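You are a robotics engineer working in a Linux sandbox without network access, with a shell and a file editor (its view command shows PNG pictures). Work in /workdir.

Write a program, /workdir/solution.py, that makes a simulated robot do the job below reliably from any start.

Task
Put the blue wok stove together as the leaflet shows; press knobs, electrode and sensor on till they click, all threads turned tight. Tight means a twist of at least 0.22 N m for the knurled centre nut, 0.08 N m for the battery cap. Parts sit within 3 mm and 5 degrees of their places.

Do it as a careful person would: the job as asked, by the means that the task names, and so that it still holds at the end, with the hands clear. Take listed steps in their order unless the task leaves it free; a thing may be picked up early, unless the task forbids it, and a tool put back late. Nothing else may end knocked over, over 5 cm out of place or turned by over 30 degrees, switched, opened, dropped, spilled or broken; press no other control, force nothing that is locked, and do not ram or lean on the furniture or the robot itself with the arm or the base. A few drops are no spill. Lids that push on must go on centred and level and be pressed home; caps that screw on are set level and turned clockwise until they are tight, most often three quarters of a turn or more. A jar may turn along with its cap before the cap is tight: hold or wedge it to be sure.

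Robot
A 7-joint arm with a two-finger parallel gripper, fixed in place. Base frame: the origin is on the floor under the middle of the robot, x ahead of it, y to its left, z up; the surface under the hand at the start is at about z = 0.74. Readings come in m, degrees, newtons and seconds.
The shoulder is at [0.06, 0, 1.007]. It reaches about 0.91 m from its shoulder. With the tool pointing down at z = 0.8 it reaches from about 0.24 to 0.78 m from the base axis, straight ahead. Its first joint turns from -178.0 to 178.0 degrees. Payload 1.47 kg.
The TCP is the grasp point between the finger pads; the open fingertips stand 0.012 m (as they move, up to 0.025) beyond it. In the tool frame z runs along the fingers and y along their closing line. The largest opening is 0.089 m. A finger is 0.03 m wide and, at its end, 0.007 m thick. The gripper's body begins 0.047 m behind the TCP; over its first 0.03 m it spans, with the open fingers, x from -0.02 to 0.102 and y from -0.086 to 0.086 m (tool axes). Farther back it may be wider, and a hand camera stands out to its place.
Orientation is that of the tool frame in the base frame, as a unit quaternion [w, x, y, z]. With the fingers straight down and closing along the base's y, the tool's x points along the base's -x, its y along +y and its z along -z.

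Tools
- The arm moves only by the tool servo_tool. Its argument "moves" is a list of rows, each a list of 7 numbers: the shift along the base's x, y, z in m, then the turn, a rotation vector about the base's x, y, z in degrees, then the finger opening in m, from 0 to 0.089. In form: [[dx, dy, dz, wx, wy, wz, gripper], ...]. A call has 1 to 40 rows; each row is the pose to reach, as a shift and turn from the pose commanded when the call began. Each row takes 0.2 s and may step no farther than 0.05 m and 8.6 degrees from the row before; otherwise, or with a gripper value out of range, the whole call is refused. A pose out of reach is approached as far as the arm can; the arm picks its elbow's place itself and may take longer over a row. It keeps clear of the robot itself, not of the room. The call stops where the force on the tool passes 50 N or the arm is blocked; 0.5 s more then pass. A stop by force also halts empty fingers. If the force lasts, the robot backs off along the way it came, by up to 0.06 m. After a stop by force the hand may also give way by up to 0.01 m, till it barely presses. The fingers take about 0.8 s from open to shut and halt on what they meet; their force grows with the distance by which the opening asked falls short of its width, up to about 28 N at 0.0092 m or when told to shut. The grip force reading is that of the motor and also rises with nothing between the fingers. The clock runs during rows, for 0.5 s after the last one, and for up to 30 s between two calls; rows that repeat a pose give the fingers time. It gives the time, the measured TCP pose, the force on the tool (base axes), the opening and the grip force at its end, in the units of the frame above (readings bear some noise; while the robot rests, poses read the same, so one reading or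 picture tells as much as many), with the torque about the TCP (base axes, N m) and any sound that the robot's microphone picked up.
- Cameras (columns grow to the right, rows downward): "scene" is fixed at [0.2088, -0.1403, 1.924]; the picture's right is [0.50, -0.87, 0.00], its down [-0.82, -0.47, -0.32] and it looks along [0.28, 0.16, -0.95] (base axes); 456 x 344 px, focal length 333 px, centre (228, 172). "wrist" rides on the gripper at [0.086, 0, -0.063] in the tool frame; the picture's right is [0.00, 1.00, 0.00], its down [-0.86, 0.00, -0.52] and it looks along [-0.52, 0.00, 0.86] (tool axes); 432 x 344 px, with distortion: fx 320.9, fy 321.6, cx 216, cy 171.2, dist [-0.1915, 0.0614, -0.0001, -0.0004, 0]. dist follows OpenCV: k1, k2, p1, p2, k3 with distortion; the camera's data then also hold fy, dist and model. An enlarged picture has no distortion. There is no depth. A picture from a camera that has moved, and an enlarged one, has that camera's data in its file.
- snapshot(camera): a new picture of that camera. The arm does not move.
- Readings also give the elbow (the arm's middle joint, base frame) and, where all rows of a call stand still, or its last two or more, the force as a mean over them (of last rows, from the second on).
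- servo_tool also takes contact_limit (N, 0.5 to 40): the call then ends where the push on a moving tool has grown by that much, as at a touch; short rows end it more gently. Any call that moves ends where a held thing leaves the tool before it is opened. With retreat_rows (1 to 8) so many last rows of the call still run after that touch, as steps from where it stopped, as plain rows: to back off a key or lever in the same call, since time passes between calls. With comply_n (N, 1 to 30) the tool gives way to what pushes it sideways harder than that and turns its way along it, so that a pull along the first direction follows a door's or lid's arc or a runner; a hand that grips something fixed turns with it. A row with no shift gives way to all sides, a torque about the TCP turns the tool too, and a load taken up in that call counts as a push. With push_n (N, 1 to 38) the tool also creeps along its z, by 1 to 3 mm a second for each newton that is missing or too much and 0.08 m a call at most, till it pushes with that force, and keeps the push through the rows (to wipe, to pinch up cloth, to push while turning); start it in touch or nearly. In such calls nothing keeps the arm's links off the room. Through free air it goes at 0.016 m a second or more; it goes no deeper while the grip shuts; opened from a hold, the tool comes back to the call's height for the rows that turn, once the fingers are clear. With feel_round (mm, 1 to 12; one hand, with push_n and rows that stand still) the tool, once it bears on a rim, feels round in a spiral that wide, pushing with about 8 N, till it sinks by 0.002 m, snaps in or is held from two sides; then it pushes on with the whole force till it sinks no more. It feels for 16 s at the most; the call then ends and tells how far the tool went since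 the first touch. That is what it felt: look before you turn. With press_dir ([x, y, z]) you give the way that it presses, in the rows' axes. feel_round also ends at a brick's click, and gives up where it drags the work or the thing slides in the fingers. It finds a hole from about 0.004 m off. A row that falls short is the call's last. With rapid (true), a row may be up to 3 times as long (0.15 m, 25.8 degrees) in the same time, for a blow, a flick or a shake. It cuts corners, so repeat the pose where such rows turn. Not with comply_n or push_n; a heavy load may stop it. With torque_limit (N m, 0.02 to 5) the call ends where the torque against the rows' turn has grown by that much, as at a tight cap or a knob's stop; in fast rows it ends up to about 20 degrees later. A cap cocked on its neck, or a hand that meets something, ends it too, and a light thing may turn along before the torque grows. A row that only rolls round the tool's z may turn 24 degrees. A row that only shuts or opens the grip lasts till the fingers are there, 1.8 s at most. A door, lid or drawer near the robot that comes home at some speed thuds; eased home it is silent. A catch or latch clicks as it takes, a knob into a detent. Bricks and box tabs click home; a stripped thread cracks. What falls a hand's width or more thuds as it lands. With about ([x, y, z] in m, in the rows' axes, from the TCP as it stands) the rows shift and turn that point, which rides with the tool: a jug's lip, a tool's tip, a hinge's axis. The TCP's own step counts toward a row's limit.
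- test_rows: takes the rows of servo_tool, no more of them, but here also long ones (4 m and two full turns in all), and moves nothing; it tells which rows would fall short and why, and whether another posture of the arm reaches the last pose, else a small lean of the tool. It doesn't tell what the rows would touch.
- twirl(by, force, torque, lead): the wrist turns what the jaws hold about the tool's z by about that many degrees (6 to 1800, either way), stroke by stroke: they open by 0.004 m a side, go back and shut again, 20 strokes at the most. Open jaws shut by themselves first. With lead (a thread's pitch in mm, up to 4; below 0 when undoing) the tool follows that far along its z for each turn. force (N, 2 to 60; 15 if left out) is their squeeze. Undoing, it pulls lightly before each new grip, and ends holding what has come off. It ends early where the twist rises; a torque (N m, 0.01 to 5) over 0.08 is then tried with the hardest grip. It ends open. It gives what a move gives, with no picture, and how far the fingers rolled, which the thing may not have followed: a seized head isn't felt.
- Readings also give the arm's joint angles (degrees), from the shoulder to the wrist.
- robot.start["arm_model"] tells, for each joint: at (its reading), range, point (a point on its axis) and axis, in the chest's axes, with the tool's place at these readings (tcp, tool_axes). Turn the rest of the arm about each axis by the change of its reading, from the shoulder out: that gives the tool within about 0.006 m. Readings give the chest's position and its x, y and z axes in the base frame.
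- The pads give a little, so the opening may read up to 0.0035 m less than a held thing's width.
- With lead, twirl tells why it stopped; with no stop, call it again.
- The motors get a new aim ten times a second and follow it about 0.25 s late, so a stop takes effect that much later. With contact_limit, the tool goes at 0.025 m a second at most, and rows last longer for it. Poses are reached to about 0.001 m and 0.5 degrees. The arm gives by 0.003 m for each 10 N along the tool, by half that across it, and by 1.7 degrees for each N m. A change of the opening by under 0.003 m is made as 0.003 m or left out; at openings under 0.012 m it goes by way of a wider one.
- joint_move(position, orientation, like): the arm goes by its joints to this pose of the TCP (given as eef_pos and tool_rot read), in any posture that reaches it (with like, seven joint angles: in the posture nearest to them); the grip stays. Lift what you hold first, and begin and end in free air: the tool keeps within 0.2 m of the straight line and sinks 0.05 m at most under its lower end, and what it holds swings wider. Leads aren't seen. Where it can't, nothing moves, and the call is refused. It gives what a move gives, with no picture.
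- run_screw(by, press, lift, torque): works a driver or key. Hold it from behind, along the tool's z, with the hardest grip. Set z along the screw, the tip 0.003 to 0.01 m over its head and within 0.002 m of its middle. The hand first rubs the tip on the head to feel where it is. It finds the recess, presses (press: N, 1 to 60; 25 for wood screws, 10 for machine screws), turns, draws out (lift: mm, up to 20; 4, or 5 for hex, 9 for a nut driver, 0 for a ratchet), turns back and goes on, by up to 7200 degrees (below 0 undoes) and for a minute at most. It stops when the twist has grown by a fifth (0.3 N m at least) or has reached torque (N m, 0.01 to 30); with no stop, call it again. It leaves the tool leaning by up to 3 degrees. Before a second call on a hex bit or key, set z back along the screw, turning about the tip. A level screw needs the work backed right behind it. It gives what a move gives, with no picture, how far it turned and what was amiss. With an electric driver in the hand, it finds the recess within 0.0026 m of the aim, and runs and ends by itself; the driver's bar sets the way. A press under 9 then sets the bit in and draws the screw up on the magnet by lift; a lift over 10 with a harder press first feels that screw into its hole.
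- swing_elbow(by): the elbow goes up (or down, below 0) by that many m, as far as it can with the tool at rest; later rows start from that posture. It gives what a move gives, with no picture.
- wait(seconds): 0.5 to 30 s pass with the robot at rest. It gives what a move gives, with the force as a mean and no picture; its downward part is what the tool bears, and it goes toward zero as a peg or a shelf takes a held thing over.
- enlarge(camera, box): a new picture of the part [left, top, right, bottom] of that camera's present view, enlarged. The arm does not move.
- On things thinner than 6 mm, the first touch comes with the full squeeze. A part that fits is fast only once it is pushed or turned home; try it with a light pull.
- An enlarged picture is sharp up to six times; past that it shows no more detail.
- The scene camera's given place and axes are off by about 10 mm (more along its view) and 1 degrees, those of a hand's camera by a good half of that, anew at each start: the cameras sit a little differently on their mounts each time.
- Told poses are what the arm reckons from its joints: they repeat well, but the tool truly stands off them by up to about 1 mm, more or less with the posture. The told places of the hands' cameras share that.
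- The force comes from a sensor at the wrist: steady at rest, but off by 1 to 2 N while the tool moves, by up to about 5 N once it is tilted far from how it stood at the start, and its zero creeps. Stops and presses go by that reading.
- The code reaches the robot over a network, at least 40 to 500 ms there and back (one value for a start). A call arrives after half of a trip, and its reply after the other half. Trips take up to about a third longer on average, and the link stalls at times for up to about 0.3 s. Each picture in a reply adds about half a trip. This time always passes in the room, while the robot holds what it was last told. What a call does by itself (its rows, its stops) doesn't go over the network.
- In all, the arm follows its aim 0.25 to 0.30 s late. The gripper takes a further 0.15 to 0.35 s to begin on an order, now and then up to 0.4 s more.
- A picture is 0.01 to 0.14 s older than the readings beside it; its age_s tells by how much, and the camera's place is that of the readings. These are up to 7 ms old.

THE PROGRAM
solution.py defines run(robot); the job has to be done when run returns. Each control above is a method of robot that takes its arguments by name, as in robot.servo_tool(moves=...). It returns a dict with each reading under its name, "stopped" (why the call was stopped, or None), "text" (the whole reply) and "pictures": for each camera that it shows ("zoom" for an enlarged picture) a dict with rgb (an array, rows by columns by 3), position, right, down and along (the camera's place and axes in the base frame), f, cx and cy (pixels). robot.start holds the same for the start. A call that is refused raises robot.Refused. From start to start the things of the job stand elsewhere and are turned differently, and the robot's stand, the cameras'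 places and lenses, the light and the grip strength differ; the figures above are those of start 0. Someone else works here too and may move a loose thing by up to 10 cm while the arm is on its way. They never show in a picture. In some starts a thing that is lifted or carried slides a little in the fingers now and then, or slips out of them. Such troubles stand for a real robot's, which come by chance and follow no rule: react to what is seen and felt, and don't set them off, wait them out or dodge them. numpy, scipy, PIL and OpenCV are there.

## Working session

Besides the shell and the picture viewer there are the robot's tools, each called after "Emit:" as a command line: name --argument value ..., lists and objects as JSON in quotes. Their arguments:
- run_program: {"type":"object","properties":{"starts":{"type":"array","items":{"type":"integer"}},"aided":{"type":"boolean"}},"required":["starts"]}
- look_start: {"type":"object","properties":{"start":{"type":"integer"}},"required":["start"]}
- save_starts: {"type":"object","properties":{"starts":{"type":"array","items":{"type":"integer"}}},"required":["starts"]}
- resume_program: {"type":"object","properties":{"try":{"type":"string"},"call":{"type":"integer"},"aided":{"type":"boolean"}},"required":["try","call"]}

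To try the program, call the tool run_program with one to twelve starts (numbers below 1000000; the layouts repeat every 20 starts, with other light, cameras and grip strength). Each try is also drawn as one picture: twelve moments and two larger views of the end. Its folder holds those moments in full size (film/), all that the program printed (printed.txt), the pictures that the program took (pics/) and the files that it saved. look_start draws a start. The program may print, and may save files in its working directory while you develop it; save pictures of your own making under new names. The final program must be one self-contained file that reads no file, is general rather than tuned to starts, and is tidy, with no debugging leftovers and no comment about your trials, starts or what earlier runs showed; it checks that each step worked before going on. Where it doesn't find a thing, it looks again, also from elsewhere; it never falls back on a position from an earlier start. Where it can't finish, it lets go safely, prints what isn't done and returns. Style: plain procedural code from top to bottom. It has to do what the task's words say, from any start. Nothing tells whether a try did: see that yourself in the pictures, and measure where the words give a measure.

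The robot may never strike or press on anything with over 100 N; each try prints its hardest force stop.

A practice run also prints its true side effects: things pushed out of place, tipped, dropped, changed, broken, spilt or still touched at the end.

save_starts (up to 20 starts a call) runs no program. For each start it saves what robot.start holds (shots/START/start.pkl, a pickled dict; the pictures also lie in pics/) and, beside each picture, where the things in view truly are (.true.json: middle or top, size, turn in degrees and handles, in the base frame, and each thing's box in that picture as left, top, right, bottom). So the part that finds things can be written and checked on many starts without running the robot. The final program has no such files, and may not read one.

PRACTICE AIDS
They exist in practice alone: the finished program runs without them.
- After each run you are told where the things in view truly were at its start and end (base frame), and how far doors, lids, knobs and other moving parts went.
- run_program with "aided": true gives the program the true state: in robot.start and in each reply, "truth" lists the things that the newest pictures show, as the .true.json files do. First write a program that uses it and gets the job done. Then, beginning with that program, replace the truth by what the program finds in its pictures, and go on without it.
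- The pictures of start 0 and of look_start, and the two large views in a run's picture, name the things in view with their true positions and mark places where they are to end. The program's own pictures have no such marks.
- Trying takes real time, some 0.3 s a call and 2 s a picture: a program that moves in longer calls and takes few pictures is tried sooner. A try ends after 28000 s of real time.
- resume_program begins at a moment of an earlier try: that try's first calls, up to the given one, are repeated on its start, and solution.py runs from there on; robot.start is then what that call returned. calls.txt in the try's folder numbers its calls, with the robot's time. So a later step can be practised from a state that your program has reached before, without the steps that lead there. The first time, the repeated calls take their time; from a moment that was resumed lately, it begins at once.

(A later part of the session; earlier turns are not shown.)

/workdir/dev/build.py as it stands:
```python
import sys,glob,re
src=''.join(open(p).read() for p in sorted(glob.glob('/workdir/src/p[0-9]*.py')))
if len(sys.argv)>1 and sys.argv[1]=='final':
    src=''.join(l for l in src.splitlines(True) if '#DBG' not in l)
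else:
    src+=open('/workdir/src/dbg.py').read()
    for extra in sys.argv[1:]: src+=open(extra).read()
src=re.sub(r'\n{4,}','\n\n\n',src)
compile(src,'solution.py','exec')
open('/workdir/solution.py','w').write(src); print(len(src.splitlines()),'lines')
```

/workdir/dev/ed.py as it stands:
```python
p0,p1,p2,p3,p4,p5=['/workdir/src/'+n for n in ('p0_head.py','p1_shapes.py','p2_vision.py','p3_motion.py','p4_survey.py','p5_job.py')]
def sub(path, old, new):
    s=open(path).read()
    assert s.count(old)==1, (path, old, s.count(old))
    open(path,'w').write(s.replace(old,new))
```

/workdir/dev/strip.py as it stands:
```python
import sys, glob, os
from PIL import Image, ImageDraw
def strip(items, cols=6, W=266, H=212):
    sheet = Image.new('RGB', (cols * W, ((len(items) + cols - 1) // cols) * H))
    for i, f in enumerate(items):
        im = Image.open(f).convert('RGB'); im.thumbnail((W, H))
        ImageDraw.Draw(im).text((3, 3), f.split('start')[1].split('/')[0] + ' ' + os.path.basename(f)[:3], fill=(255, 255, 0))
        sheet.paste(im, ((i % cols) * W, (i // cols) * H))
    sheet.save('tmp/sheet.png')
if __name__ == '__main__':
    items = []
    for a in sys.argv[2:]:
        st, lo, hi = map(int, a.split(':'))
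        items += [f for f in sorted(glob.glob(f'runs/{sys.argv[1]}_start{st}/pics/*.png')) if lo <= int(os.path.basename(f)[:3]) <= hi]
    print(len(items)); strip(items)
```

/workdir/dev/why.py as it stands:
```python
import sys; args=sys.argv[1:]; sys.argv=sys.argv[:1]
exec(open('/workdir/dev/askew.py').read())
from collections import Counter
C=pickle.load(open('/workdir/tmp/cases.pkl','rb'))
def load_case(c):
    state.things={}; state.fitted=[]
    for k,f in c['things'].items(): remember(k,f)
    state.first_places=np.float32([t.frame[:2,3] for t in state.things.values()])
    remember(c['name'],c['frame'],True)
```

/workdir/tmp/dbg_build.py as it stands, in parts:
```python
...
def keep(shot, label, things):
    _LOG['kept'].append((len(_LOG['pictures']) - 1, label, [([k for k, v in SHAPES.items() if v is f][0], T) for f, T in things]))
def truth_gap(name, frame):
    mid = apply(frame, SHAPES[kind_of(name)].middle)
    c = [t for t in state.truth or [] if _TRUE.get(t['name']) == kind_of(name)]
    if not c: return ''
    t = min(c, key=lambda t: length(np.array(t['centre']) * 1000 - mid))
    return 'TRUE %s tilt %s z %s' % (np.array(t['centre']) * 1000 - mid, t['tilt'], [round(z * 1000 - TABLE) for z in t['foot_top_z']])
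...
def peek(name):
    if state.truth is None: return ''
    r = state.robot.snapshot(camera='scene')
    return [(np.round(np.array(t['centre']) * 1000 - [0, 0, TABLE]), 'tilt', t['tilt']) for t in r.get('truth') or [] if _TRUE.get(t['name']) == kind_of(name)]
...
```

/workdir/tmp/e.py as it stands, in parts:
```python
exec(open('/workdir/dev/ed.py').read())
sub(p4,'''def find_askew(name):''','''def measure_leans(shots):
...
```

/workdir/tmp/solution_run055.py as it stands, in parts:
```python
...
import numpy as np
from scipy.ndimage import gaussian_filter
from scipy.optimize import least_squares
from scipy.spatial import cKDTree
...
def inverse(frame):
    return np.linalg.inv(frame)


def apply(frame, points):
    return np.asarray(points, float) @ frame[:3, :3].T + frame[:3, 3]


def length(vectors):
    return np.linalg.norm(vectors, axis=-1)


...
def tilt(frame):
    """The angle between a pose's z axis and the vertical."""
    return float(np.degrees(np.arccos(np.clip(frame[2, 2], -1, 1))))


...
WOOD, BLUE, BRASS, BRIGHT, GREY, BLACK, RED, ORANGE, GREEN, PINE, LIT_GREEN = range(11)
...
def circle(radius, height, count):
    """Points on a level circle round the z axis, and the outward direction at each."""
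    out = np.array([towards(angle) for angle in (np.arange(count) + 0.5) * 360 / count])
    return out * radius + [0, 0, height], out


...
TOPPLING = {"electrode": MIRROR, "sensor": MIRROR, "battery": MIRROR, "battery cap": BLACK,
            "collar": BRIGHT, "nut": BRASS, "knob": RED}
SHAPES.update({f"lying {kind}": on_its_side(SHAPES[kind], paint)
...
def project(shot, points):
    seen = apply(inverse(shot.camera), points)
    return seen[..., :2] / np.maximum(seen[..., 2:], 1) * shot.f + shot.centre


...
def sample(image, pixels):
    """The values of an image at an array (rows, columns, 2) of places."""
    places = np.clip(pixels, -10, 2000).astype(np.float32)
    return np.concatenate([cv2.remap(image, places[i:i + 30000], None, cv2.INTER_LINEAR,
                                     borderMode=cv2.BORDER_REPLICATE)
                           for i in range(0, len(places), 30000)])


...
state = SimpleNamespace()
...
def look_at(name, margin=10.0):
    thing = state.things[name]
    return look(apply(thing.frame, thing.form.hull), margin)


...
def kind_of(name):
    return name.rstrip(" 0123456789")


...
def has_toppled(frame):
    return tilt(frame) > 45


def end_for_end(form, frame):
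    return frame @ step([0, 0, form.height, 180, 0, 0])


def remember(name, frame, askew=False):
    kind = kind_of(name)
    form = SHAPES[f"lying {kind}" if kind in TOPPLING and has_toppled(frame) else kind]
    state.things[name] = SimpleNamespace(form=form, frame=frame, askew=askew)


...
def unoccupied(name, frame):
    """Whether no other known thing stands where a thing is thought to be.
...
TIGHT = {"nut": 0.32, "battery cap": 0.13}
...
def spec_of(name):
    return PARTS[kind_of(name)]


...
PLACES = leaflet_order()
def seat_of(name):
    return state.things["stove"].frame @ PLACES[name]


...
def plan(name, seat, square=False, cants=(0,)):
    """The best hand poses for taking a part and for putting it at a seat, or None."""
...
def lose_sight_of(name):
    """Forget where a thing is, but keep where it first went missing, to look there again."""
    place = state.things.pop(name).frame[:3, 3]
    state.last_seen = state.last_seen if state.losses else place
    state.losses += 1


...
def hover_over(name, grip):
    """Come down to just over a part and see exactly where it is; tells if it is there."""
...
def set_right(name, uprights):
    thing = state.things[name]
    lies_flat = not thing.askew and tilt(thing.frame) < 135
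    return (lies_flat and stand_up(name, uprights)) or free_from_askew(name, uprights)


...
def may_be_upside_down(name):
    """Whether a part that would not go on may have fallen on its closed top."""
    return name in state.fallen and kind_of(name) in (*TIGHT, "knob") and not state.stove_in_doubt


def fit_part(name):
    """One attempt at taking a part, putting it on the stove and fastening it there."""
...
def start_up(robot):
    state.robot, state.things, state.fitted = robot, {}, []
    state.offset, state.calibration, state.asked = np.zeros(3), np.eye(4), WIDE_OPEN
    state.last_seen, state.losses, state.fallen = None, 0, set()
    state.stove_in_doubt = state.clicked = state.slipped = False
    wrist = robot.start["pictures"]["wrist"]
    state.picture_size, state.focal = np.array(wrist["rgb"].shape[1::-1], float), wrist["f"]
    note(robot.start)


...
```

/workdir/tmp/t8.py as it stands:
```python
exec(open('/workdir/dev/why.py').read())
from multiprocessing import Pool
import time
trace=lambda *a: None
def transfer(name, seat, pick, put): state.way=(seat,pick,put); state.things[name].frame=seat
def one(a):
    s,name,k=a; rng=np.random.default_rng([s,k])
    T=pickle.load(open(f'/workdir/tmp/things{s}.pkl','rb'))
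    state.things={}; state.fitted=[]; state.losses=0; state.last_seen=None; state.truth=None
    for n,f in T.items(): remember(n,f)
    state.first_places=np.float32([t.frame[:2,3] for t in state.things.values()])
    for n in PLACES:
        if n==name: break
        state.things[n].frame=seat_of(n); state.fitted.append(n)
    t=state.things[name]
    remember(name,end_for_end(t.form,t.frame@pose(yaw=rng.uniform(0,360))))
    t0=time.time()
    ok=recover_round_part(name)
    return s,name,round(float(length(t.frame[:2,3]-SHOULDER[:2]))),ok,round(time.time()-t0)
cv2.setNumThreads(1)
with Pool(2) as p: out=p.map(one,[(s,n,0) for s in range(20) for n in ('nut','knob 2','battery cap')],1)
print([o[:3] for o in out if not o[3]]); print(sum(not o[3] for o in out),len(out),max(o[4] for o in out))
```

View /workdir/tmp/sheet.png

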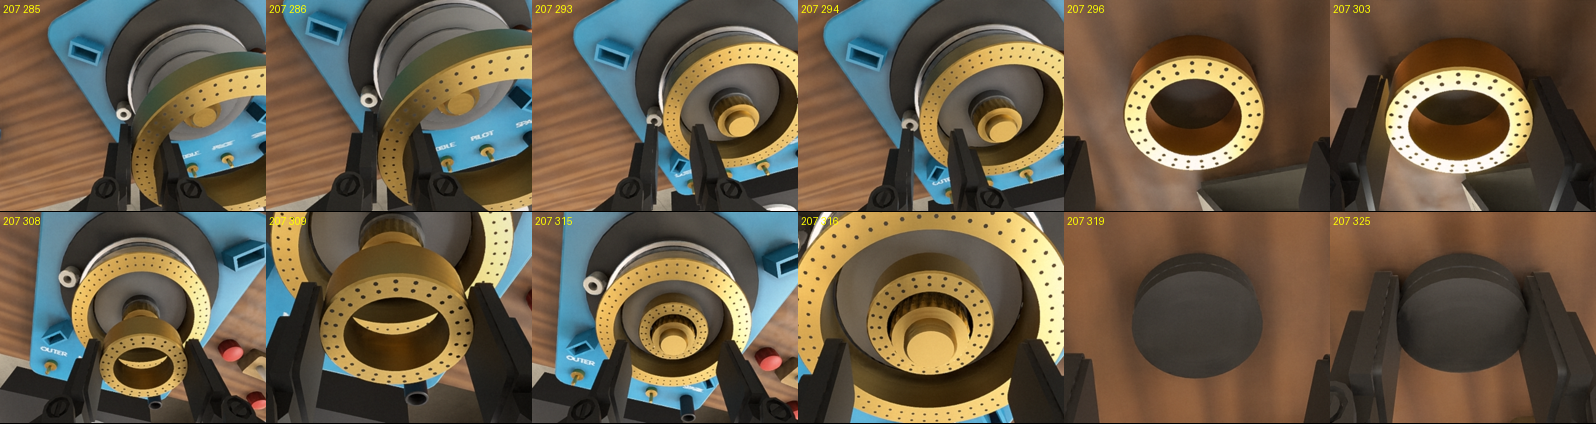

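```bash
cd /workdir && python3 dev/strip.py 055 207:319:400 207:440:480; python3 - <<'E'
L=[l.split() for l in open('/workdir/runs/055_start207/calls.txt')]
s=''.join({'servo_tool':'s','joint_move':'J','enlarge':'e','twirl':'T','snapshot':'p'}.get(l[3],'?') for l in L)
for i in range(0,620,100): print(i,s[i:i+100])
E
```

```text
29
0 spJeeeeJeeeeJeeeeJeeeeJeeeeJeeeeJeeeeJeeeesesssssesssseesssssseesesssssesssseesssssseesesssssessssee
100 sssssseesesJeeeeeesesssssesssJeeeeeesesssssesssseessssssssssTssssTssssTssssTssssTssssTssssTssssTssTs
200 sssTssssTssssTssssTssssTsssTssseesesssssesssseesssssseesesssssesssseessssseesesssssesssJeeeesessssse
300 sssseesssssseesssssseesssssseesssssseesssssseesssssseesssssseesssssseesssssseesssssseesssssseessssss
400 eesssssseessssssssseesssssssesssssesssseesssssseesssssseesssssseesssssseesssssseesssssseesssssseesss
500 ssseesssssseesssssseesssssseesssssseesssssseessssssssseesssssssessssesssseesssssseesssssseessssssees
600 ssssseesssssseesssssseesssssseesssssseesssssseesssssseesssssseesssssseesssssseessssssssseesssssssess
```

View /workdir/tmp/sheet.png

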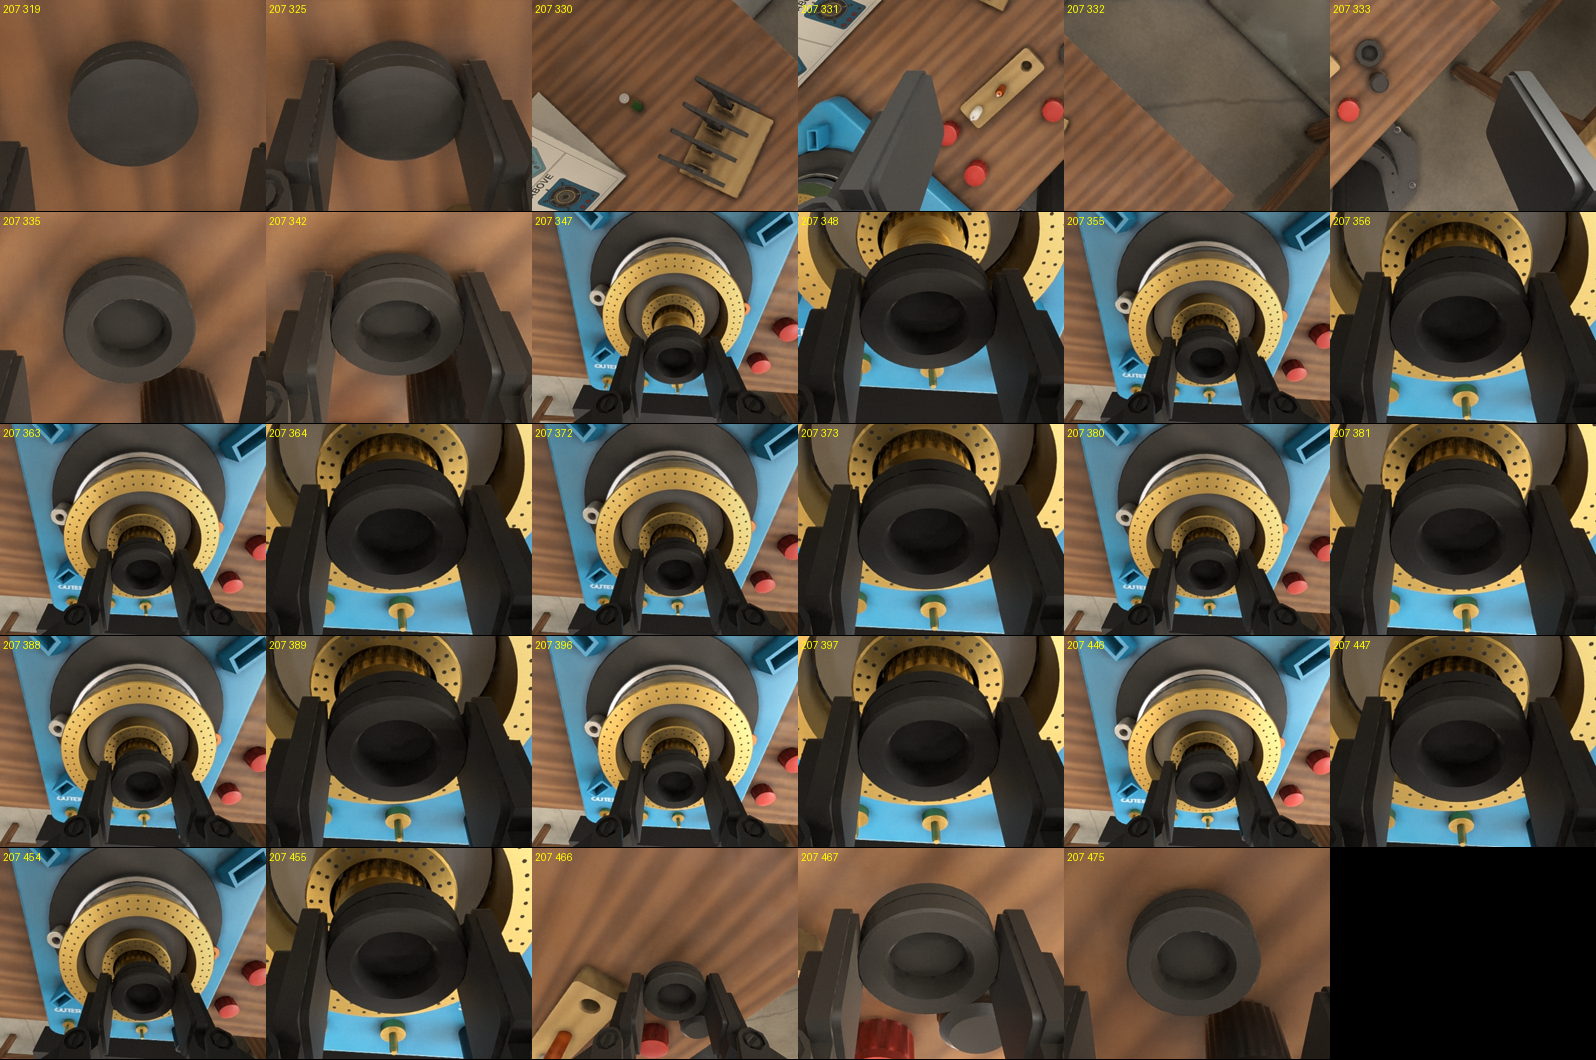

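```bash
cd /workdir && sed -n 145,206p src/p4_survey.py; sed -n 338,434p src/p4_survey.py; grep -n "TOPPLING" src/*.py
```

```text
def unoccupied(name, frame):
    """Whether no other known thing stands where a thing is thought to be.

    A support fills too little of its box for this to tell.
    """
    form = SHAPES[kind_of(name)]
    cloud = cloud_without(name)
    cloud = apply(inverse(frame), cloud[cloud[:, 2] < TABLE + 60])
    within = np.abs(cloud - form.middle) < 0.325 * np.ptp(form.hull, axis=0)
    return is_flat(name) or not within[:, np.abs(frame[2, :3]) < 0.7].all(1).any()


def standing_poses(name, shots):
    """The poses, best first, at which pictures show a thing standing on the table."""
    kind = kind_of(name)
    form = SHAPES[kind]
    yaws = {"rack": ALL_ROUND, "holder": ALL_ROUND[ALL_ROUND < 180]}.get(kind, [0])
    count, half, spacing = (8, 8, 2) if form.radius < 50 else (5, 12 if len(yaws) > 1 else 24, 3)
    guesses = likely_poses(form, ON_TABLE, yaws, shots, count, SHOULDER, 950)
    if state.last_seen is not None:
        guesses = likely_poses(form, ON_TABLE, yaws, shots, 4, state.last_seen, 140) + guesses
    found = []
    for guess in guesses:
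        if unoccupied(name, guess):
            frame, score = settle(form, guess, shots, neighbours(name, guess), half, spacing,
                                  (0,) if len(yaws) == 1 else (-6, -3, 0, 3, 6))
            if score > FOUND and unoccupied(name, frame):
                found.append((score, frame))
                if score > 0.65:
                    break
    trace('  found', name, [(vec(frame)[[0, 1, 5]], round(score, 2)) for score, frame in found])  #DBG
    return [frame for _, frame in sorted(found, key=lambda item: -item[0])]


def ways_to_lie(name):
    """The poses of a part that lies on the table with its top towards x."""
    form = SHAPES[kind_of(name)]
    height, rolls = (3, (90, -90)) if form is SHAPES["support"] else (form.radius, [0])
    return [pose((0, 0, TABLE + height), axes=turn([0, 90, 0])) @ pose(yaw=roll) for roll in rolls]


def find_toppled(name, shots):
    """See whether pictures show a part on its side better than standing."""
    form, best = SHAPES[f"lying {kind_of(name)}"], FOUND_LYING.get(kind_of(name), FOUND)
    if name in state.things:
        thing = state.things[name]
        others = neighbours(name, thing.frame)
        best = max(best, settle(thing.form, thing.frame, [look_at(name)], others, 3, 1)[1])
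    guesses = [guess for rest in ways_to_lie(name)
               for guess in likely_poses(form, rest, ALL_ROUND, shots, 4, SHOULDER, 850)]
    for guess in guesses:
        if unoccupied(name, guess):
            shot = look(apply(guess, form.hull), 10)
            others = neighbours(name, guess)
            frame, score = settle(form, guess, [shot], others, 10, 1, range(0, 360, 5))
            keep(shot, name + ' toppled', [(form, frame)])  #DBG
            trace('  toppled?', name, apply(frame, form.middle)[:2], round(heading(frame[:3, 2])), round(score, 2), round(best, 2))  #DBG
            if score > best and unoccupied(name, frame):
                best = score
                remember(name, frame)




def shots_over(place):
    """Pictures from high over a place, or from as near to that as the arm gets."""
    radius = np.clip(length(place[:2] - SHOULDER[:2]), 380, 600)
    pictures = from_above(SHOULDER + radius * towards(bearing(place)), 520)
    return [ready(picture) for picture in pictures]


def locate(name):
    """Look for a part that stands or lies on the table: where it was last, then everywhere."""
    places = [] if state.last_seen is None else [state.last_seen]
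    places += [SHOULDER + radius * towards(state.middle + angle)
               for turns, radius in SURVEYS[:2] for angle in turns]
    for place in places:
        shots = shots_over(place)
        if shots:
            forget_what_has_moved(shots)
            find_things(shots)
            if kind_of(name) in TOPPLING or (is_flat(name) and name not in state.things):
                find_toppled(name, shots)
        if name in state.things:
            return True
    return False


def close_views(place):
    """Sets of close pictures of a place, from those sides that the hand can get to."""
    cloud, views = cloud_without(), []
    for roll, lean in ((35, 0), (90, 0), (140, 0), (180, 31.2), (220, 0), (270, 0), (325, 0)):
        hand = viewpoint(np.r_[place[:2], TABLE + 40], 340, bearing(place) + roll, lean)
        hand = pose(-towards(bearing(place)) * 1.3 * max(0, 10 - spare_reach(hand))) @ hand
        if reachable(hand) and clearance(hand, WIDE_OPEN, cloud) > 20 and travel(hand):
            views.append([ready(picture) for picture in quarter_pictures()])
    return views


def measure_leans(shots):
    """See how the supports lean in the rack, where something may have pushed them."""
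    for name, thing in state.things.items():
        near = showing(shots, thing.form, thing.frame)
        if is_flat(name) and name not in state.fitted and len(near) > 2:
            others, leans = neighbours(name, thing.frame), grid(spread(6, 3), spread(6, 3), [0])
            frames = [thing.frame @ pose(axes=turn(lean)) for lean in leans]
            shifts = grid(spread(3, 1), spread(3, 1), [0])
            frame = best_pose(thing.form, frames, near, others, shifts)
            thing.frame = fit(thing.form, frame, near, (2, 2, 1, 2, 2, 2), others,
                              pose(apply(frame, thing.form.middle)))


def find_askew(name):
    """Look round where a part was last for any pose of it, as it may lean or lie on something."""
    views = [] if state.last_seen is None else close_views(state.last_seen)
    if len(views) < 2:
        return False
    measure_leans(sum(views, []))
    form, known, best = SHAPES[kind_of(name)], cKDTree(cloud_without()), FOUND_ASKEW
    guesses = likely_free_poses(form, views, state.last_seen, known)
    if kind_of(name) in TOPPLING:
        guesses += [end_for_end(form, guess) for guess in guesses]
    scores = []  #DBG
    for guess in guesses:
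        shots, others = showing(sum(views, []), form, guess), neighbours(name, guess)
        shifts = grid(spread(3, 1.5), spread(3, 1.5), spread(12, 1.5)) @ guess[:3, :3].T
        frame = best_pose(form, [guess], shots, others, shifts)
        frame = fit(form, frame, shots, np.full(6, 4), others, pose(apply(frame, form.middle)),
                    reaches=(9, 5, 3, 2))
        score = agreement(form, frame, shots, others)[0]
        scores.append(round(float(score), 2))  #DBG
        if score > best and np.percentile(known.query(apply(frame, form.hull))[0], 80) > 4:
            best = score
            remember(name, frame, askew=True)
    trace('  ASKEW', name, len(views), name in state.things and (apply(state.things[name].frame, form.middle), round(tilt(state.things[name].frame))), round(best, 2), sorted(scores)[::-4])  #DBG
    return name in state.things


def find_stove_again():
    """Find the stove where it may have been moved to; the parts that are on it have gone along."""
    stove = state.things["stove"]
    state.asked = WIDE_OPEN
    rise_clear()
    shots = shots_over(stove.frame[:3, 3])
    if not shots:
        return False
    guesses = likely_poses(stove.form, ON_TABLE, ALL_ROUND, shots, 3, stove.frame[:3, 3], 220)
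    found = []
    for guess in [stove.frame, *guesses]:
        parts = [(state.things[name].form, guess @ PLACES[name]) for name in state.fitted]
        found.append(settle(stove.form, guess, shots, parts, 15, 1.5, spread(6, 1.5)))
    frame, score = max(found, key=lambda item: item[1])
    trace('  STOVE AGAIN', frame is not None and vec(inverse(stove.frame) @ frame)[[0, 1, 5]], score)  #DBG
    if score > FOUND:
        change = frame @ inverse(stove.frame)
        for thing in [stove] + [state.things[name] for name in state.fitted]:
            thing.frame = change @ thing.frame
        state.stove_in_doubt = False
    return not state.stove_in_doubt
src/p1_shapes.py:222:TOPPLING = {"electrode": MIRROR, "sensor": MIRROR, "battery": MIRROR, "battery cap": BLACK,
src/p1_shapes.py:225:               for kind, paint in TOPPLING.items()})
src/p4_survey.py:39:    form = SHAPES[f"lying {kind}" if kind in TOPPLING and has_toppled(frame) else kind]
src/p4_survey.py:357:            if kind_of(name) in TOPPLING or (is_flat(name) and name not in state.things):
src/p4_survey.py:396:    if kind_of(name) in TOPPLING:
src/p5_job.py:620:    if kind_of(name) in (FALLEN, *TOPPLING):
```

```bash
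cd /workdir && python3 - <<'E'
import sys,glob,os
sys.path.insert(0,'dev')
from strip import strip
items=[]
for st in (198,199,202,204):
    fs=sorted(glob.glob(f'runs/055_start{st}/pics/*zoom.png'))
    items+=fs[38:42]
print([os.path.basename(f) for f in items])
strip(items,cols=4,W=400,H=320)
E
```

```text
['080_zoom.png', '087_zoom.png', '093_zoom.png', '094_zoom.png', '060_zoom.png', '061_zoom.png', '063_zoom.png', '064_zoom.png', '077_zoom.png', '082_zoom.png', '088_zoom.png', '089_zoom.png', '075_zoom.png', '082_zoom.png', '088_zoom.png', '089_zoom.png']
```

View /workdir/tmp/sheet.png

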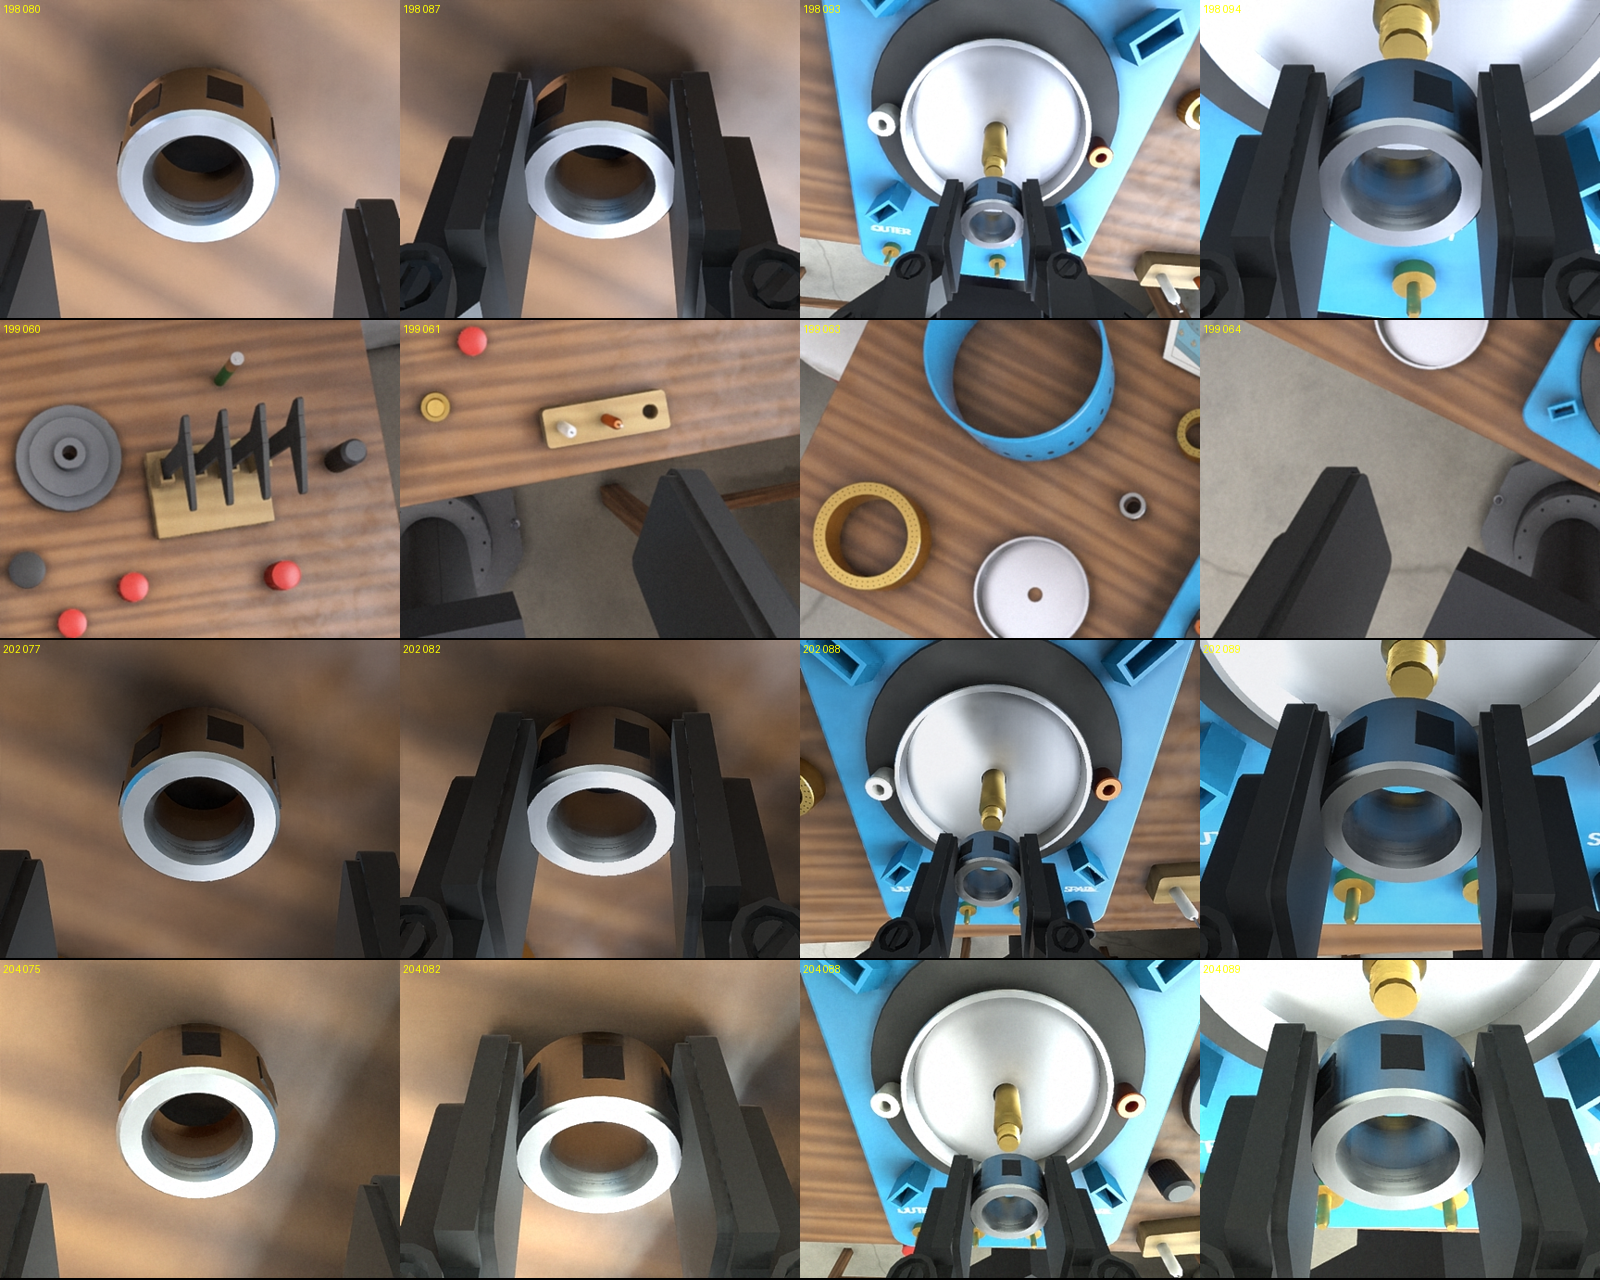

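```bash
cd /workdir && sed -n 1,16p src/p4_survey.py; sed -n 268,338p src/p4_survey.py; grep -n "def look_at" -B22 -A8 src/p3_motion.py; sed -n 1,60p src/p2_vision.py
```

```text
# ---------------------------------------------------------------------------------------------
# Finding the things, and how the camera sits on the hand
# ---------------------------------------------------------------------------------------------

# The agreement from which a thing counts as found. Squat parts show less well on their sides,
# and many dark strips look a little like a fallen support.
FOUND, FOUND_ASKEW = 0.35, 0.2
FOUND_LYING = {"collar": 0.25, "nut": 0.25, "knob": 0.25, "support": 0.5}
ALL_ROUND = np.arange(0, 360, 8)
ON_TABLE = pose((0, 0, TABLE))
LOOSE_KINDS = ["shield", "pan", "burner", "large ring", "small ring", "knob", "nut", "collar",
               "battery", "burner cap", "battery cap"]
COPIES = {"knob": 3, "support": 4}




def missing(kind=None):
    """The things, or those of one kind, whose places are not known."""
    return [name for name in ["leaflet", "rack", "holder", *PLACES]
            if name not in state.things and kind in (None, kind_of(name))]


def find_stand(name, kinds, find_contents, shots):
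    """Find the rack or the holder, which is known by its contents, and find those."""
    wanted = sum((missing(kind) for kind in kinds), [])
    if name in state.things and wanted:
        find_contents(shots, wanted)
    elif name not in state.things:
        for frame in standing_poses(name, shots):
            remember(name, frame)
            find_contents(shots, wanted)
            if not wanted or any(content in state.things for content in wanted):
                break
            del state.things[name]


def find_things(shots):
    """Search pictures for the things whose places are not known."""
    if leaflet_in_doubt(shots):
        find_leaflet(shots)
    find_stand("rack", ["support"], find_supports, shots)
    find_stand("holder", SOCKETS, find_probes, shots)
    for kind in LOOSE_KINDS:
        for name in missing(kind):
            for frame in standing_poses(name, shots)[:1]:
                remember(name, frame)


SURVEYS = (((-54, -18, 18, 54), 520), ((-72, -36, 0, 36, 72), 450), ((-45, -10, 25, 60), 570))


def look_over_table():
    """Find the stove, calibrate the camera on it, then find the rest; tells if there is a stove."""
    move(raised(state.hand, max(0, TABLE + 380 - state.hand[2, 3])))
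    state.middle = table_bearing()
    views = []
    for turns, radius in SURVEYS:
        pictures = survey(state.middle, turns, radius)
        if not views:
            state.wood = wood_tint(sum(pictures, []))
        views += [[ready(picture) for picture in view] for view in pictures]
        if "stove" not in state.things:
            stove = find_stove(views)
            if stove is not None:
                stove = calibrate(views + views_round(stove), stove)
            if stove is None:
                continue
            remember("stove", stove)
        find_things(sum(views, []))
        if not missing():
            break
    state.first_places = np.float32([thing.frame[:2, 3] for thing in state.things.values()])
    return "stove" in state.things


def forget_what_has_moved(shots):
    """Forget the loose things that pictures should show where they were, but do not."""
    for name, thing in list(state.things.items()):
        loose = name not in ("stove", "leaflet", *state.fitted)
        if loose and visible_share(shots, thing.form, thing.frame) > 0.8:
            _, score = settle(thing.form, thing.frame, shots, neighbours(name, thing.frame), 3, 1)
            if score < 0.25:
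                trace('  MOVED', name, round(score, 2))  #DBG
                del state.things[name]

251-def quarter_pictures():
252-    width, height = state.picture_size
253-    return [take_picture([x * width, y * height, (x + 0.53) * width, (y + 0.53) * height])
254-            for x in (0.001, 0.469) for y in (0.001, 0.469)]
255-
256-
257-def look(points=None, margin=0.0):
258-    """A picture of the whole view, or enlarged to hold some points with a margin round them."""
259-    half = state.picture_size / 2 - 1
260-    centre = state.picture_size / 2
261-    if points is not None:
262-        seen = apply(inverse(state.hand @ CAMERA_MOUNT @ state.calibration), points)
263-        depth = np.maximum(seen[:, 2:], 30)
264-        rays = seen[:, :2] / depth
265-        pixels = centre + state.focal * rays / (1 + 0.17 * (rays ** 2).sum(1, keepdims=True))
266-        pad = margin * state.focal / depth.min() + 4
267-        low, high = np.maximum(pixels.min(0) - pad, 0), np.minimum(pixels.max(0) + pad, 2 * centre)
268-        half = half * np.clip(((high - low) / 2 / half).max(), 0.17, 1)
269-        centre = np.clip((low + high) / 2, half + 0.5, 2 * centre - half - 0.5)
270-    return ready(take_picture([*(centre - half), *(centre + half)]))
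271-
272-
273:def look_at(name, margin=10.0):
274-    thing = state.things[name]
275-    return look(apply(thing.frame, thing.form.hull), margin)
276-
277-
278-def viewpoint(place, distance, yaw, lean):
279-    """The hand's pose from which its camera looks at a place from a distance."""
280-    camera = pose(axes=hand_axes(yaw, lean)) @ CAMERA_MOUNT
281-    return pose(place - camera[:3, 2] * distance - camera[:3, 3], axes=hand_axes(yaw, lean))

# ---------------------------------------------------------------------------------------------
# The hand, as a few boxes in the tool frame
# ---------------------------------------------------------------------------------------------

CAMERA_MOUNT = pose((86.17, 0, -63.18),
                    axes=np.array([[0, -0.85582, -0.51728], [1, 0, 0], [0, -0.51728, 0.85582]]))


def fingertips(opening):
    """How far the fingertips stand beyond the TCP."""
    return float(np.sqrt(55 ** 2 - (opening / 2 - 8.95) ** 2) - 30.04)


def finger_boxes(opening):
    """The low and high corners of the boxes that hold the two fingers."""
    tip, gap = fingertips(opening), opening / 2
    one = np.array([[[-16, gap, tip - 41], [16, gap + 7, tip]],
                    [[-9, gap, tip - 41], [9, gap + 14, tip - 6]],
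                    [[-15, gap, tip - 71], [15, gap + 16, tip - 41]],
                    [[-8, gap, tip - 85], [8, gap + 45, tip - 50]]])
    other = one.copy()
    other[:, :, 1] = -one[:, ::-1, 1]
    return np.vstack([one, other])


BODY_BOXES = np.array([[[-24, -56, -100], [24, 56, -47]],
                       [[-40, -56, -260], [40, 56, -100]],
                       [[-56, -19, -126], [0, 19, -82]],
                       [[0, -22, -130], [106, 22, -60]]], float)


# ---------------------------------------------------------------------------------------------
# Pictures: what is seen of a thing, how well that agrees with a picture, and the best pose
# ---------------------------------------------------------------------------------------------

# Each paint's range of brightness, warmth and yellowness, measured from the table's wood.
PAINT_RANGES = np.array([
    [[-0.70, 0.40], [-0.15, 0.11], [-0.06, 0.05]],
    [[-1.50, 0.90], [-2.00, -0.40], [-0.10, 0.90]],
    [[-0.35, 0.90], [-0.22, 0.35], [0.07, 0.35]],
    [[0.08, 2.00], [-0.36, -0.12], [-0.05, 0.09]],
    [[-0.75, 0.50], [-0.36, -0.16], [-0.05, 0.06]],
    [[-3.00, 0.08], [-0.36, -0.11], [-0.06, 0.09]],
    [[-1.60, 0.60], [-0.10, 0.60], [-0.90, -0.12]],
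    [[-1.60, 0.50], [0.13, 1.00], [-0.16, 0.16]],
    [[-1.60, -0.20], [-0.40, 0.15], [0.16, 0.90]],
    [[-0.80, 0.70], [-0.18, 0.22], [0.05, 0.26]],
    [[-0.70, 0.50], [-0.45, -0.12], [0.27, 0.90]]], np.float32)
PAINT_SOFTNESS = np.array([0.25, 0.06, 0.04], np.float32)


def tints(rgb):
    """Brightness, warmth and yellowness of colours."""
    red, green, blue = np.moveaxis(np.log(np.asarray(rgb, np.float32) + 8), -1, 0)
    return np.stack([(red + green + blue) / 3, (red - blue) / 2, green - (red + blue) / 2], -1)


def wood_tint(pictures):
    """The usual tint of the table top in some pictures of it."""
```

```bash
cd /workdir && mkdir -p tmp/src055 && cp src/*.py tmp/src055/ && python3 - <<'E'
exec(open('/workdir/dev/ed.py').read())
sub(p0,'from scipy.ndimage import gaussian_filter\n','from scipy.ndimage import gaussian_filter, median_filter\n')
sub(p1,'''            "collar": BRIGHT, "nut": BRASS, "knob": RED}''','''            "collar": BRIGHT, "nut": BRASS, "knob": RED, "burner cap": BLACK,
            "small ring": BRASS, "large ring": BRASS}''')
sub(p4,'''COPIES = {"knob": 3, "support": 4}
''','''COPIES = {"knob": 3, "support": 4}

# The parts that look much the same from either end, but only fit with the right end up.
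HOLED = ["small ring", "large ring"]
CLOSED = ["nut", "burner cap", "battery cap", "knob"]
''')
sub(p4,'''FOUND_LYING = {"collar": 0.25, "nut": 0.25, "knob": 0.25, "support": 0.5}''','''FOUND_LYING = {"collar": 0.25, "nut": 0.25, "knob": 0.25, "burner cap": 0.25, "support": 0.5}''')
sub(p4,'''            if score > best and unoccupied(name, frame):
                best = score
                remember(name, frame)
''','''            if kind_of(name) in HOLED + CLOSED and frame[:3, 2] @ state.last_axis < -0.7:
                frame = end_for_end(form, frame)
            if score > best and unoccupied(name, frame):
                best = score
                remember(name, frame)


def shows_holes(name):
    """Whether a standing flame ring has its holes uppermost."""
    thing, shot = state.things[name], look_at(name, 4)
    radii = np.arange(length(thing.form.hull[:, :2]).min() + 2, thing.form.radius - 2, 0.5)
    points = apply(thing.frame, [circle(radius, thing.form.height, 720)[0] for radius in radii])
    light = sample(shot.soft, project(shot, points)).sum(-1)
    trace('  HOLES', [round(np.mean(light < k * median_filter(light, (1, 41), mode="wrap")), 4) for k in (0.9, 0.85, 0.8, 0.7)], truth_gap(name, thing.frame))  #DBG
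    keep(shot, name + ' holes', [(thing.form, thing.frame)])  #DBG
    return np.mean(light < 0.85 * median_filter(light, (1, 41), mode="wrap")) > 0.02
''')
sub(p4,'''        if name in state.things:
            return True
    return False


def close_views''','''        if name in state.things:
            thing = state.things[name]
            stands = not has_toppled(thing.frame)
            if name in HOLED and name in state.fallen and stands and not shows_holes(name):
                remember(name, end_for_end(thing.form, thing.frame))
            return True
    return False


def close_views''')
sub(p5,'''    place = state.things.pop(name).frame[:3, 3]
    state.last_seen = state.last_seen if state.losses else place
''','''    state.last_axis, place = state.things.pop(name).frame[:3, 2:].T
    state.last_seen = state.last_seen if state.losses else place
''')
sub(p5,'''    return name in state.fallen and kind_of(name) in (*TIGHT, "knob") and not state.stove_in_doubt''','''    return name in state.fallen and kind_of(name) in CLOSED and not state.stove_in_doubt''')
sub(p5,'''    lies_flat = not thing.askew and tilt(thing.frame) < 135
''','''    lies_flat = not (thing.askew or spec_of(name).wall) and tilt(thing.frame) < 135
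''')
sub(p5,'''    state.last_seen, state.losses, state.fallen = None, 0, set()
''','''    state.last_seen, state.last_axis, state.losses, state.fallen = None, np.zeros(3), 0, set()
''')
E
cat > tmp/x_flip.py <<'E'
def assemble():
    for name in list(PLACES)[:7]:
        state.losses = 0
        trace('==', name, state.reply['clock'])
        if name in ('small ring', 'large ring', 'burner cap'):
            t = state.things.get(name)
            if t and hover_over(name, inverse(t.frame) @ plan(name, seat_of(name))[0]):
                remember(name, end_for_end(t.form, t.frame)); state.fallen.add(name)
                trace('DROP', name)
        t0 = state.reply['clock']
        for k in range(12):
            ok = fit_part(name)
            if ok: break
        if ok: state.fitted.append(name)
        if name in state.fallen: trace('RESULT', name, ok, k, round(state.reply['clock'] - t0), 's', peek(name))
E
sed -i "s/for n in ('nut','knob 2','battery cap')/for n in args/" tmp/t8.py
python3 dev/build.py >/dev/null; timeout 570 python3 tmp/t8.py 'small ring' 'large ring' 'burner cap'
```

```text
[(18, 'burner cap', 731)]
1 60 10
```

```bash
cd /workdir && for k in 'small ring' 'large ring' 'burner cap'; do timeout 190 python3 tmp/t7.py "$k" 1; done
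```

```text
[((15, 51), 13), ((0, 15, 51), 2), ((30, 51), 2), ((15, 57), 1), ((54, 51), 1), ((57,), 1)]
0 20
(16, 'large ring', 645, 18, [45, 30, 30, 'L'])
(19, 'large ring', 694, 37, [45, 30, 30, 'L'])
[((45,), 14), ((45, 45), 3), ((45, 30, 30, 'L'), 2), ((30, 45), 1)]
2 20
(3, 'burner cap', 921, -49, ['X'])
[((15, 51), 13), ((30, 51), 4), ((15, 57), 1), (('X',), 1), ((42, 51), 1)]
1 20
```

```bash
cd /workdir && python3 dev/build.py tmp/x_flip.py
```

```text
2520 lines
```

Emit:
run_program --starts '[7,2,13,4]' --aided true

```text
start 7: the program ran to its end; ended at 1439 s after 890 calls; force stops 0; side effects: none; picture: runs/056_start7/film.png
truly, at the start (base frame, m): wok stove body middle [0.455, 0.032, 0.792], turned -89.0 degrees; drip pan middle [0.344, 0.257, 0.749], turned -102.0 degrees; air collar middle [0.52, 0.2, 0.749], turned 27.0 degrees; burner body middle [0.552, -0.195, 0.754], turned -78.0 degrees; large flame ring middle [0.357, 0.502, 0.753], turned -164.0 degrees; small flame ring middle [0.664, 0.215, 0.75], turned 6.0 degrees; wind shield middle [0.557, 0.417, 0.77], turned -96.0 degrees; igniter battery middle [0.712, -0.352, 0.765], turned -124.0 degrees; pan support middle [0.555, -0.35, 0.803], turned 18.0 degrees; pan support middle [0.566, -0.384, 0.803], turned 18.0 degrees; pan support middle [0.577, -0.418, 0.803], turned 18.0 degrees; pan support middle [0.589, -0.453, 0.803], turned 18.0 degrees; spark electrode middle [0.421, -0.219, 0.776], turned -94.0 degrees; flame sensor middle [0.417, -0.269, 0.776], turned -94.0 degrees; valve knob middle [0.355, -0.141, 0.751], turned 37.0 degrees; valve knob middle [0.43, -0.156, 0.751], turned -70.0 degrees
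truly, at the end (base frame, m): wok stove body middle [0.455, 0.032, 0.792], turned -89.0 degrees; drip pan middle [0.48, 0.032, 0.795], turned -125.0 degrees; burner body middle [0.481, 0.033, 0.821], turned -52.0 degrees; large flame ring middle [0.481, 0.032, 0.832], turned -115.0 degrees; small flame ring middle [0.481, 0.032, 0.833], turned 16.0 degrees; burner cap middle [0.481, 0.032, 0.857], turned -90.0 degrees; wind shield middle [0.557, 0.417, 0.77], turned -96.0 degrees; igniter battery middle [0.712, -0.352, 0.765], turned -124.0 degrees; pan support middle [0.555, -0.35, 0.803], turned 18.0 degrees; pan support middle [0.566, -0.384, 0.803], turned 18.0 degrees; pan support middle [0.577, -0.418, 0.803], turned 18.0 degrees; pan support middle [0.589, -0.453, 0.803], turned 18.0 degrees; spark electrode middle [0.421, -0.219, 0.776], turned -94.0 degrees; flame sensor middle [0.417, -0.269, 0.776], turned -94.0 degrees; battery cap middle [0.333, -0.361, 0.757], turned 79.0 degrees; valve knob middle [0.355, -0.141, 0.751], turned 37.0 degrees
Not done: electrode, sensor, shield, support 1, support 2, support 3, support 4, battery, battery cap, knob 1, knob 2, knob 3

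start 2: the program ran to its end; ended at 1078 s after 674 calls; force stops 0; side effects: none; picture: runs/056_start2/film.png
truly, at the start (base frame, m): wok stove body middle [0.45, -0.35, 0.792], turned -139.0 degrees; drip pan middle [0.512, -0.09, 0.749], turned -141.0 degrees; air collar middle [0.649, -0.3, 0.749], turned 51.0 degrees; burner body middle [0.347, -0.573, 0.754], turned -136.0 degrees; large flame ring middle [0.688, 0.072, 0.753], turned 36.0 degrees; small flame ring middle [0.593, -0.227, 0.75], turned -141.0 degrees; burner cap middle [0.128, -0.535, 0.748], turned 72.0 degrees; wind shield middle [0.757, -0.146, 0.77], turned 54.0 degrees; pan support middle [0.319, -0.68, 0.803], turned -45.0 degrees; pan support middle [0.294, -0.705, 0.803], turned -45.0 degrees; pan support middle [0.268, -0.731, 0.803], turned -45.0 degrees; pan support middle [0.242, -0.756, 0.803], turned -45.0 degrees; knurled centre nut middle [0.034, -0.578, 0.75], turned 23.0 degrees; battery cap middle [0.154, -0.665, 0.757], turned -58.0 degrees; valve knob middle [0.066, -0.438, 0.751], turned -68.0 degrees; valve knob middle [0.361, -0.103, 0.751], turned 167.0 degrees
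truly, at the end (base frame, m): wok stove body middle [0.45, -0.35, 0.792], turned -139.0 degrees; drip pan middle [0.466, -0.37, 0.795], turned -160.0 degrees; burner body middle [0.468, -0.369, 0.821], turned -112.0 degrees; large flame ring middle [0.468, -0.37, 0.832], turned 26.0 degrees; small flame ring middle [0.467, -0.369, 0.833], turned -74.0 degrees; burner cap middle [0.467, -0.37, 0.857], turned 96.0 degrees; wind shield middle [0.757, -0.146, 0.77], turned 54.0 degrees; pan support middle [0.319, -0.68, 0.803], turned -45.0 degrees; pan support middle [0.294, -0.705, 0.803], turned -45.0 degrees; pan support middle [0.268, -0.731, 0.803], turned -45.0 degrees; pan support middle [0.242, -0.756, 0.803], turned -45.0 degrees; spark electrode middle [0.214, -0.385, 0.776], turned -134.0 degrees; flame sensor middle [0.18, -0.421, 0.776], turned -134.0 degrees; battery cap middle [0.154, -0.665, 0.757], turned -58.0 degrees; valve knob middle [0.066, -0.438, 0.751], turned -68.0 degrees; valve knob middle [0.361, -0.103, 0.751], turned 167.0 degrees
Not done: electrode, sensor, shield, support 1, support 2, support 3, support 4, battery, battery cap, knob 1, knob 2, knob 3

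start 13: the program ran to its end; ended at 1267 s after 751 calls; force stops 0; side effects: none; picture: runs/056_start13/film.png
truly, at the start (base frame, m): wok stove body middle [0.5, 0.043, 0.792], turned -92.0 degrees; drip pan middle [0.401, 0.283, 0.749], turned -97.0 degrees; air collar middle [0.507, 0.259, 0.749], turned -89.0 degrees; burner body middle [0.565, -0.172, 0.754], turned -6.0 degrees; large flame ring middle [0.353, 0.445, 0.753], turned -81.0 degrees; small flame ring middle [0.602, 0.25, 0.75], turned -48.0 degrees; burner cap middle [0.409, -0.158, 0.748], turned 75.0 degrees; wind shield middle [0.674, 0.466, 0.77], turned -29.0 degrees; pan support middle [0.706, -0.295, 0.803], turned -31.0 degrees; pan support middle [0.687, -0.326, 0.803], turned -31.0 degrees; pan support middle [0.669, -0.357, 0.803], turned -31.0 degrees; pan support middle [0.65, -0.388, 0.803], turned -31.0 degrees; knurled centre nut middle [0.278, -0.013, 0.75], turned -73.0 degrees; spark electrode middle [0.409, -0.246, 0.776], turned -88.0 degrees; flame sensor middle [0.411, -0.296, 0.776], turned -88.0 degrees; battery cap middle [0.334, -0.307, 0.757], turned 87.0 degrees
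truly, at the end (base frame, m): wok stove body middle [0.5, 0.043, 0.792], turned -92.0 degrees; drip pan middle [0.527, 0.041, 0.795], turned -125.0 degrees; burner body middle [0.527, 0.041, 0.821], turned 18.0 degrees; large flame ring middle [0.526, 0.041, 0.832], turned -44.0 degrees; small flame ring middle [0.527, 0.041, 0.833], turned -10.0 degrees; burner cap middle [0.527, 0.041, 0.857], turned 71.0 degrees; wind shield middle [0.674, 0.466, 0.77], turned -29.0 degrees; pan support middle [0.706, -0.295, 0.803], turned -31.0 degrees; pan support middle [0.687, -0.326, 0.803], turned -31.0 degrees; pan support middle [0.669, -0.357, 0.803], turned -31.0 degrees; pan support middle [0.65, -0.388, 0.803], turned -31.0 degrees; spark electrode middle [0.409, -0.246, 0.776], turned -88.0 degrees; flame sensor middle [0.411, -0.296, 0.776], turned -88.0 degrees; battery cap middle [0.334, -0.307, 0.757], turned 87.0 degrees; valve knob middle [0.323, -0.157, 0.751], turned -164.0 degrees; valve knob middle [0.533, -0.418, 0.751], turned 7.0 degrees
Not done: electrode, sensor, shield, support 1, support 2, support 3, support 4, battery, battery cap, knob 1, knob 2, knob 3

start 4: the program ran to its end; ended at 1054 s after 655 calls; force stops 0; side effects: none; picture: runs/056_start4/film.png
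truly, at the start (base frame, m): wok stove body middle [0.401, -0.296, 0.792], turned -133.0 degrees; drip pan middle [0.466, -0.056, 0.749], turned 129.0 degrees; air collar middle [0.563, -0.211, 0.749], turned 122.0 degrees; burner body middle [0.266, -0.464, 0.754], turned 138.0 degrees; large flame ring middle [0.655, 0.13, 0.753], turned -60.0 degrees; small flame ring middle [0.643, -0.094, 0.75], turned 38.0 degrees; burner cap middle [0.36, -0.541, 0.748], turned 32.0 degrees; wind shield middle [0.835, -0.169, 0.77], turned -48.0 degrees; igniter battery middle [0.331, -0.689, 0.765], turned 9.0 degrees; pan support middle [0.219, -0.564, 0.803], turned -47.0 degrees; pan support middle [0.193, -0.589, 0.803], turned -47.0 degrees; pan support middle [0.166, -0.613, 0.803], turned -47.0 degrees; pan support middle [0.14, -0.638, 0.803], turned -47.0 degrees; knurled centre nut middle [0.084, -0.552, 0.75], turned 108.0 degrees; battery cap middle [0.227, -0.36, 0.757], turned 9.0 degrees; valve knob middle [0.327, -0.075, 0.751], turned 39.0 degrees
truly, at the end (base frame, m): wok stove body middle [0.401, -0.296, 0.792], turned -133.0 degrees; drip pan middle [0.42, -0.313, 0.795], turned 111.0 degrees; burner body middle [0.421, -0.314, 0.821], turned 160.0 degrees; large flame ring middle [0.42, -0.314, 0.832], turned -165.0 degrees; small flame ring middle [0.42, -0.314, 0.833], turned 8.0 degrees; burner cap middle [0.421, -0.314, 0.857], turned 51.0 degrees; wind shield middle [0.835, -0.169, 0.77], turned -48.0 degrees; igniter battery middle [0.331, -0.689, 0.765], turned 9.0 degrees; pan support middle [0.219, -0.564, 0.803], turned -47.0 degrees; pan support middle [0.193, -0.589, 0.803], turned -47.0 degrees; pan support middle [0.166, -0.613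, 0.803], turned -47.0 degrees; pan support middle [0.14, -0.638, 0.803], turned -47.0 degrees; spark electrode middle [0.136, -0.306, 0.776], turned -123.0 degrees; battery cap middle [0.227, -0.36, 0.757], turned 9.0 degrees; valve knob middle [0.327, -0.075, 0.751], turned 39.0 degrees; valve knob middle [-0.01, -0.46, 0.751], turned 48.0 degrees
Not done: electrode, sensor, shield, support 1, support 2, support 3, support 4, battery, battery cap, knob 1, knob 2, knob 3
```

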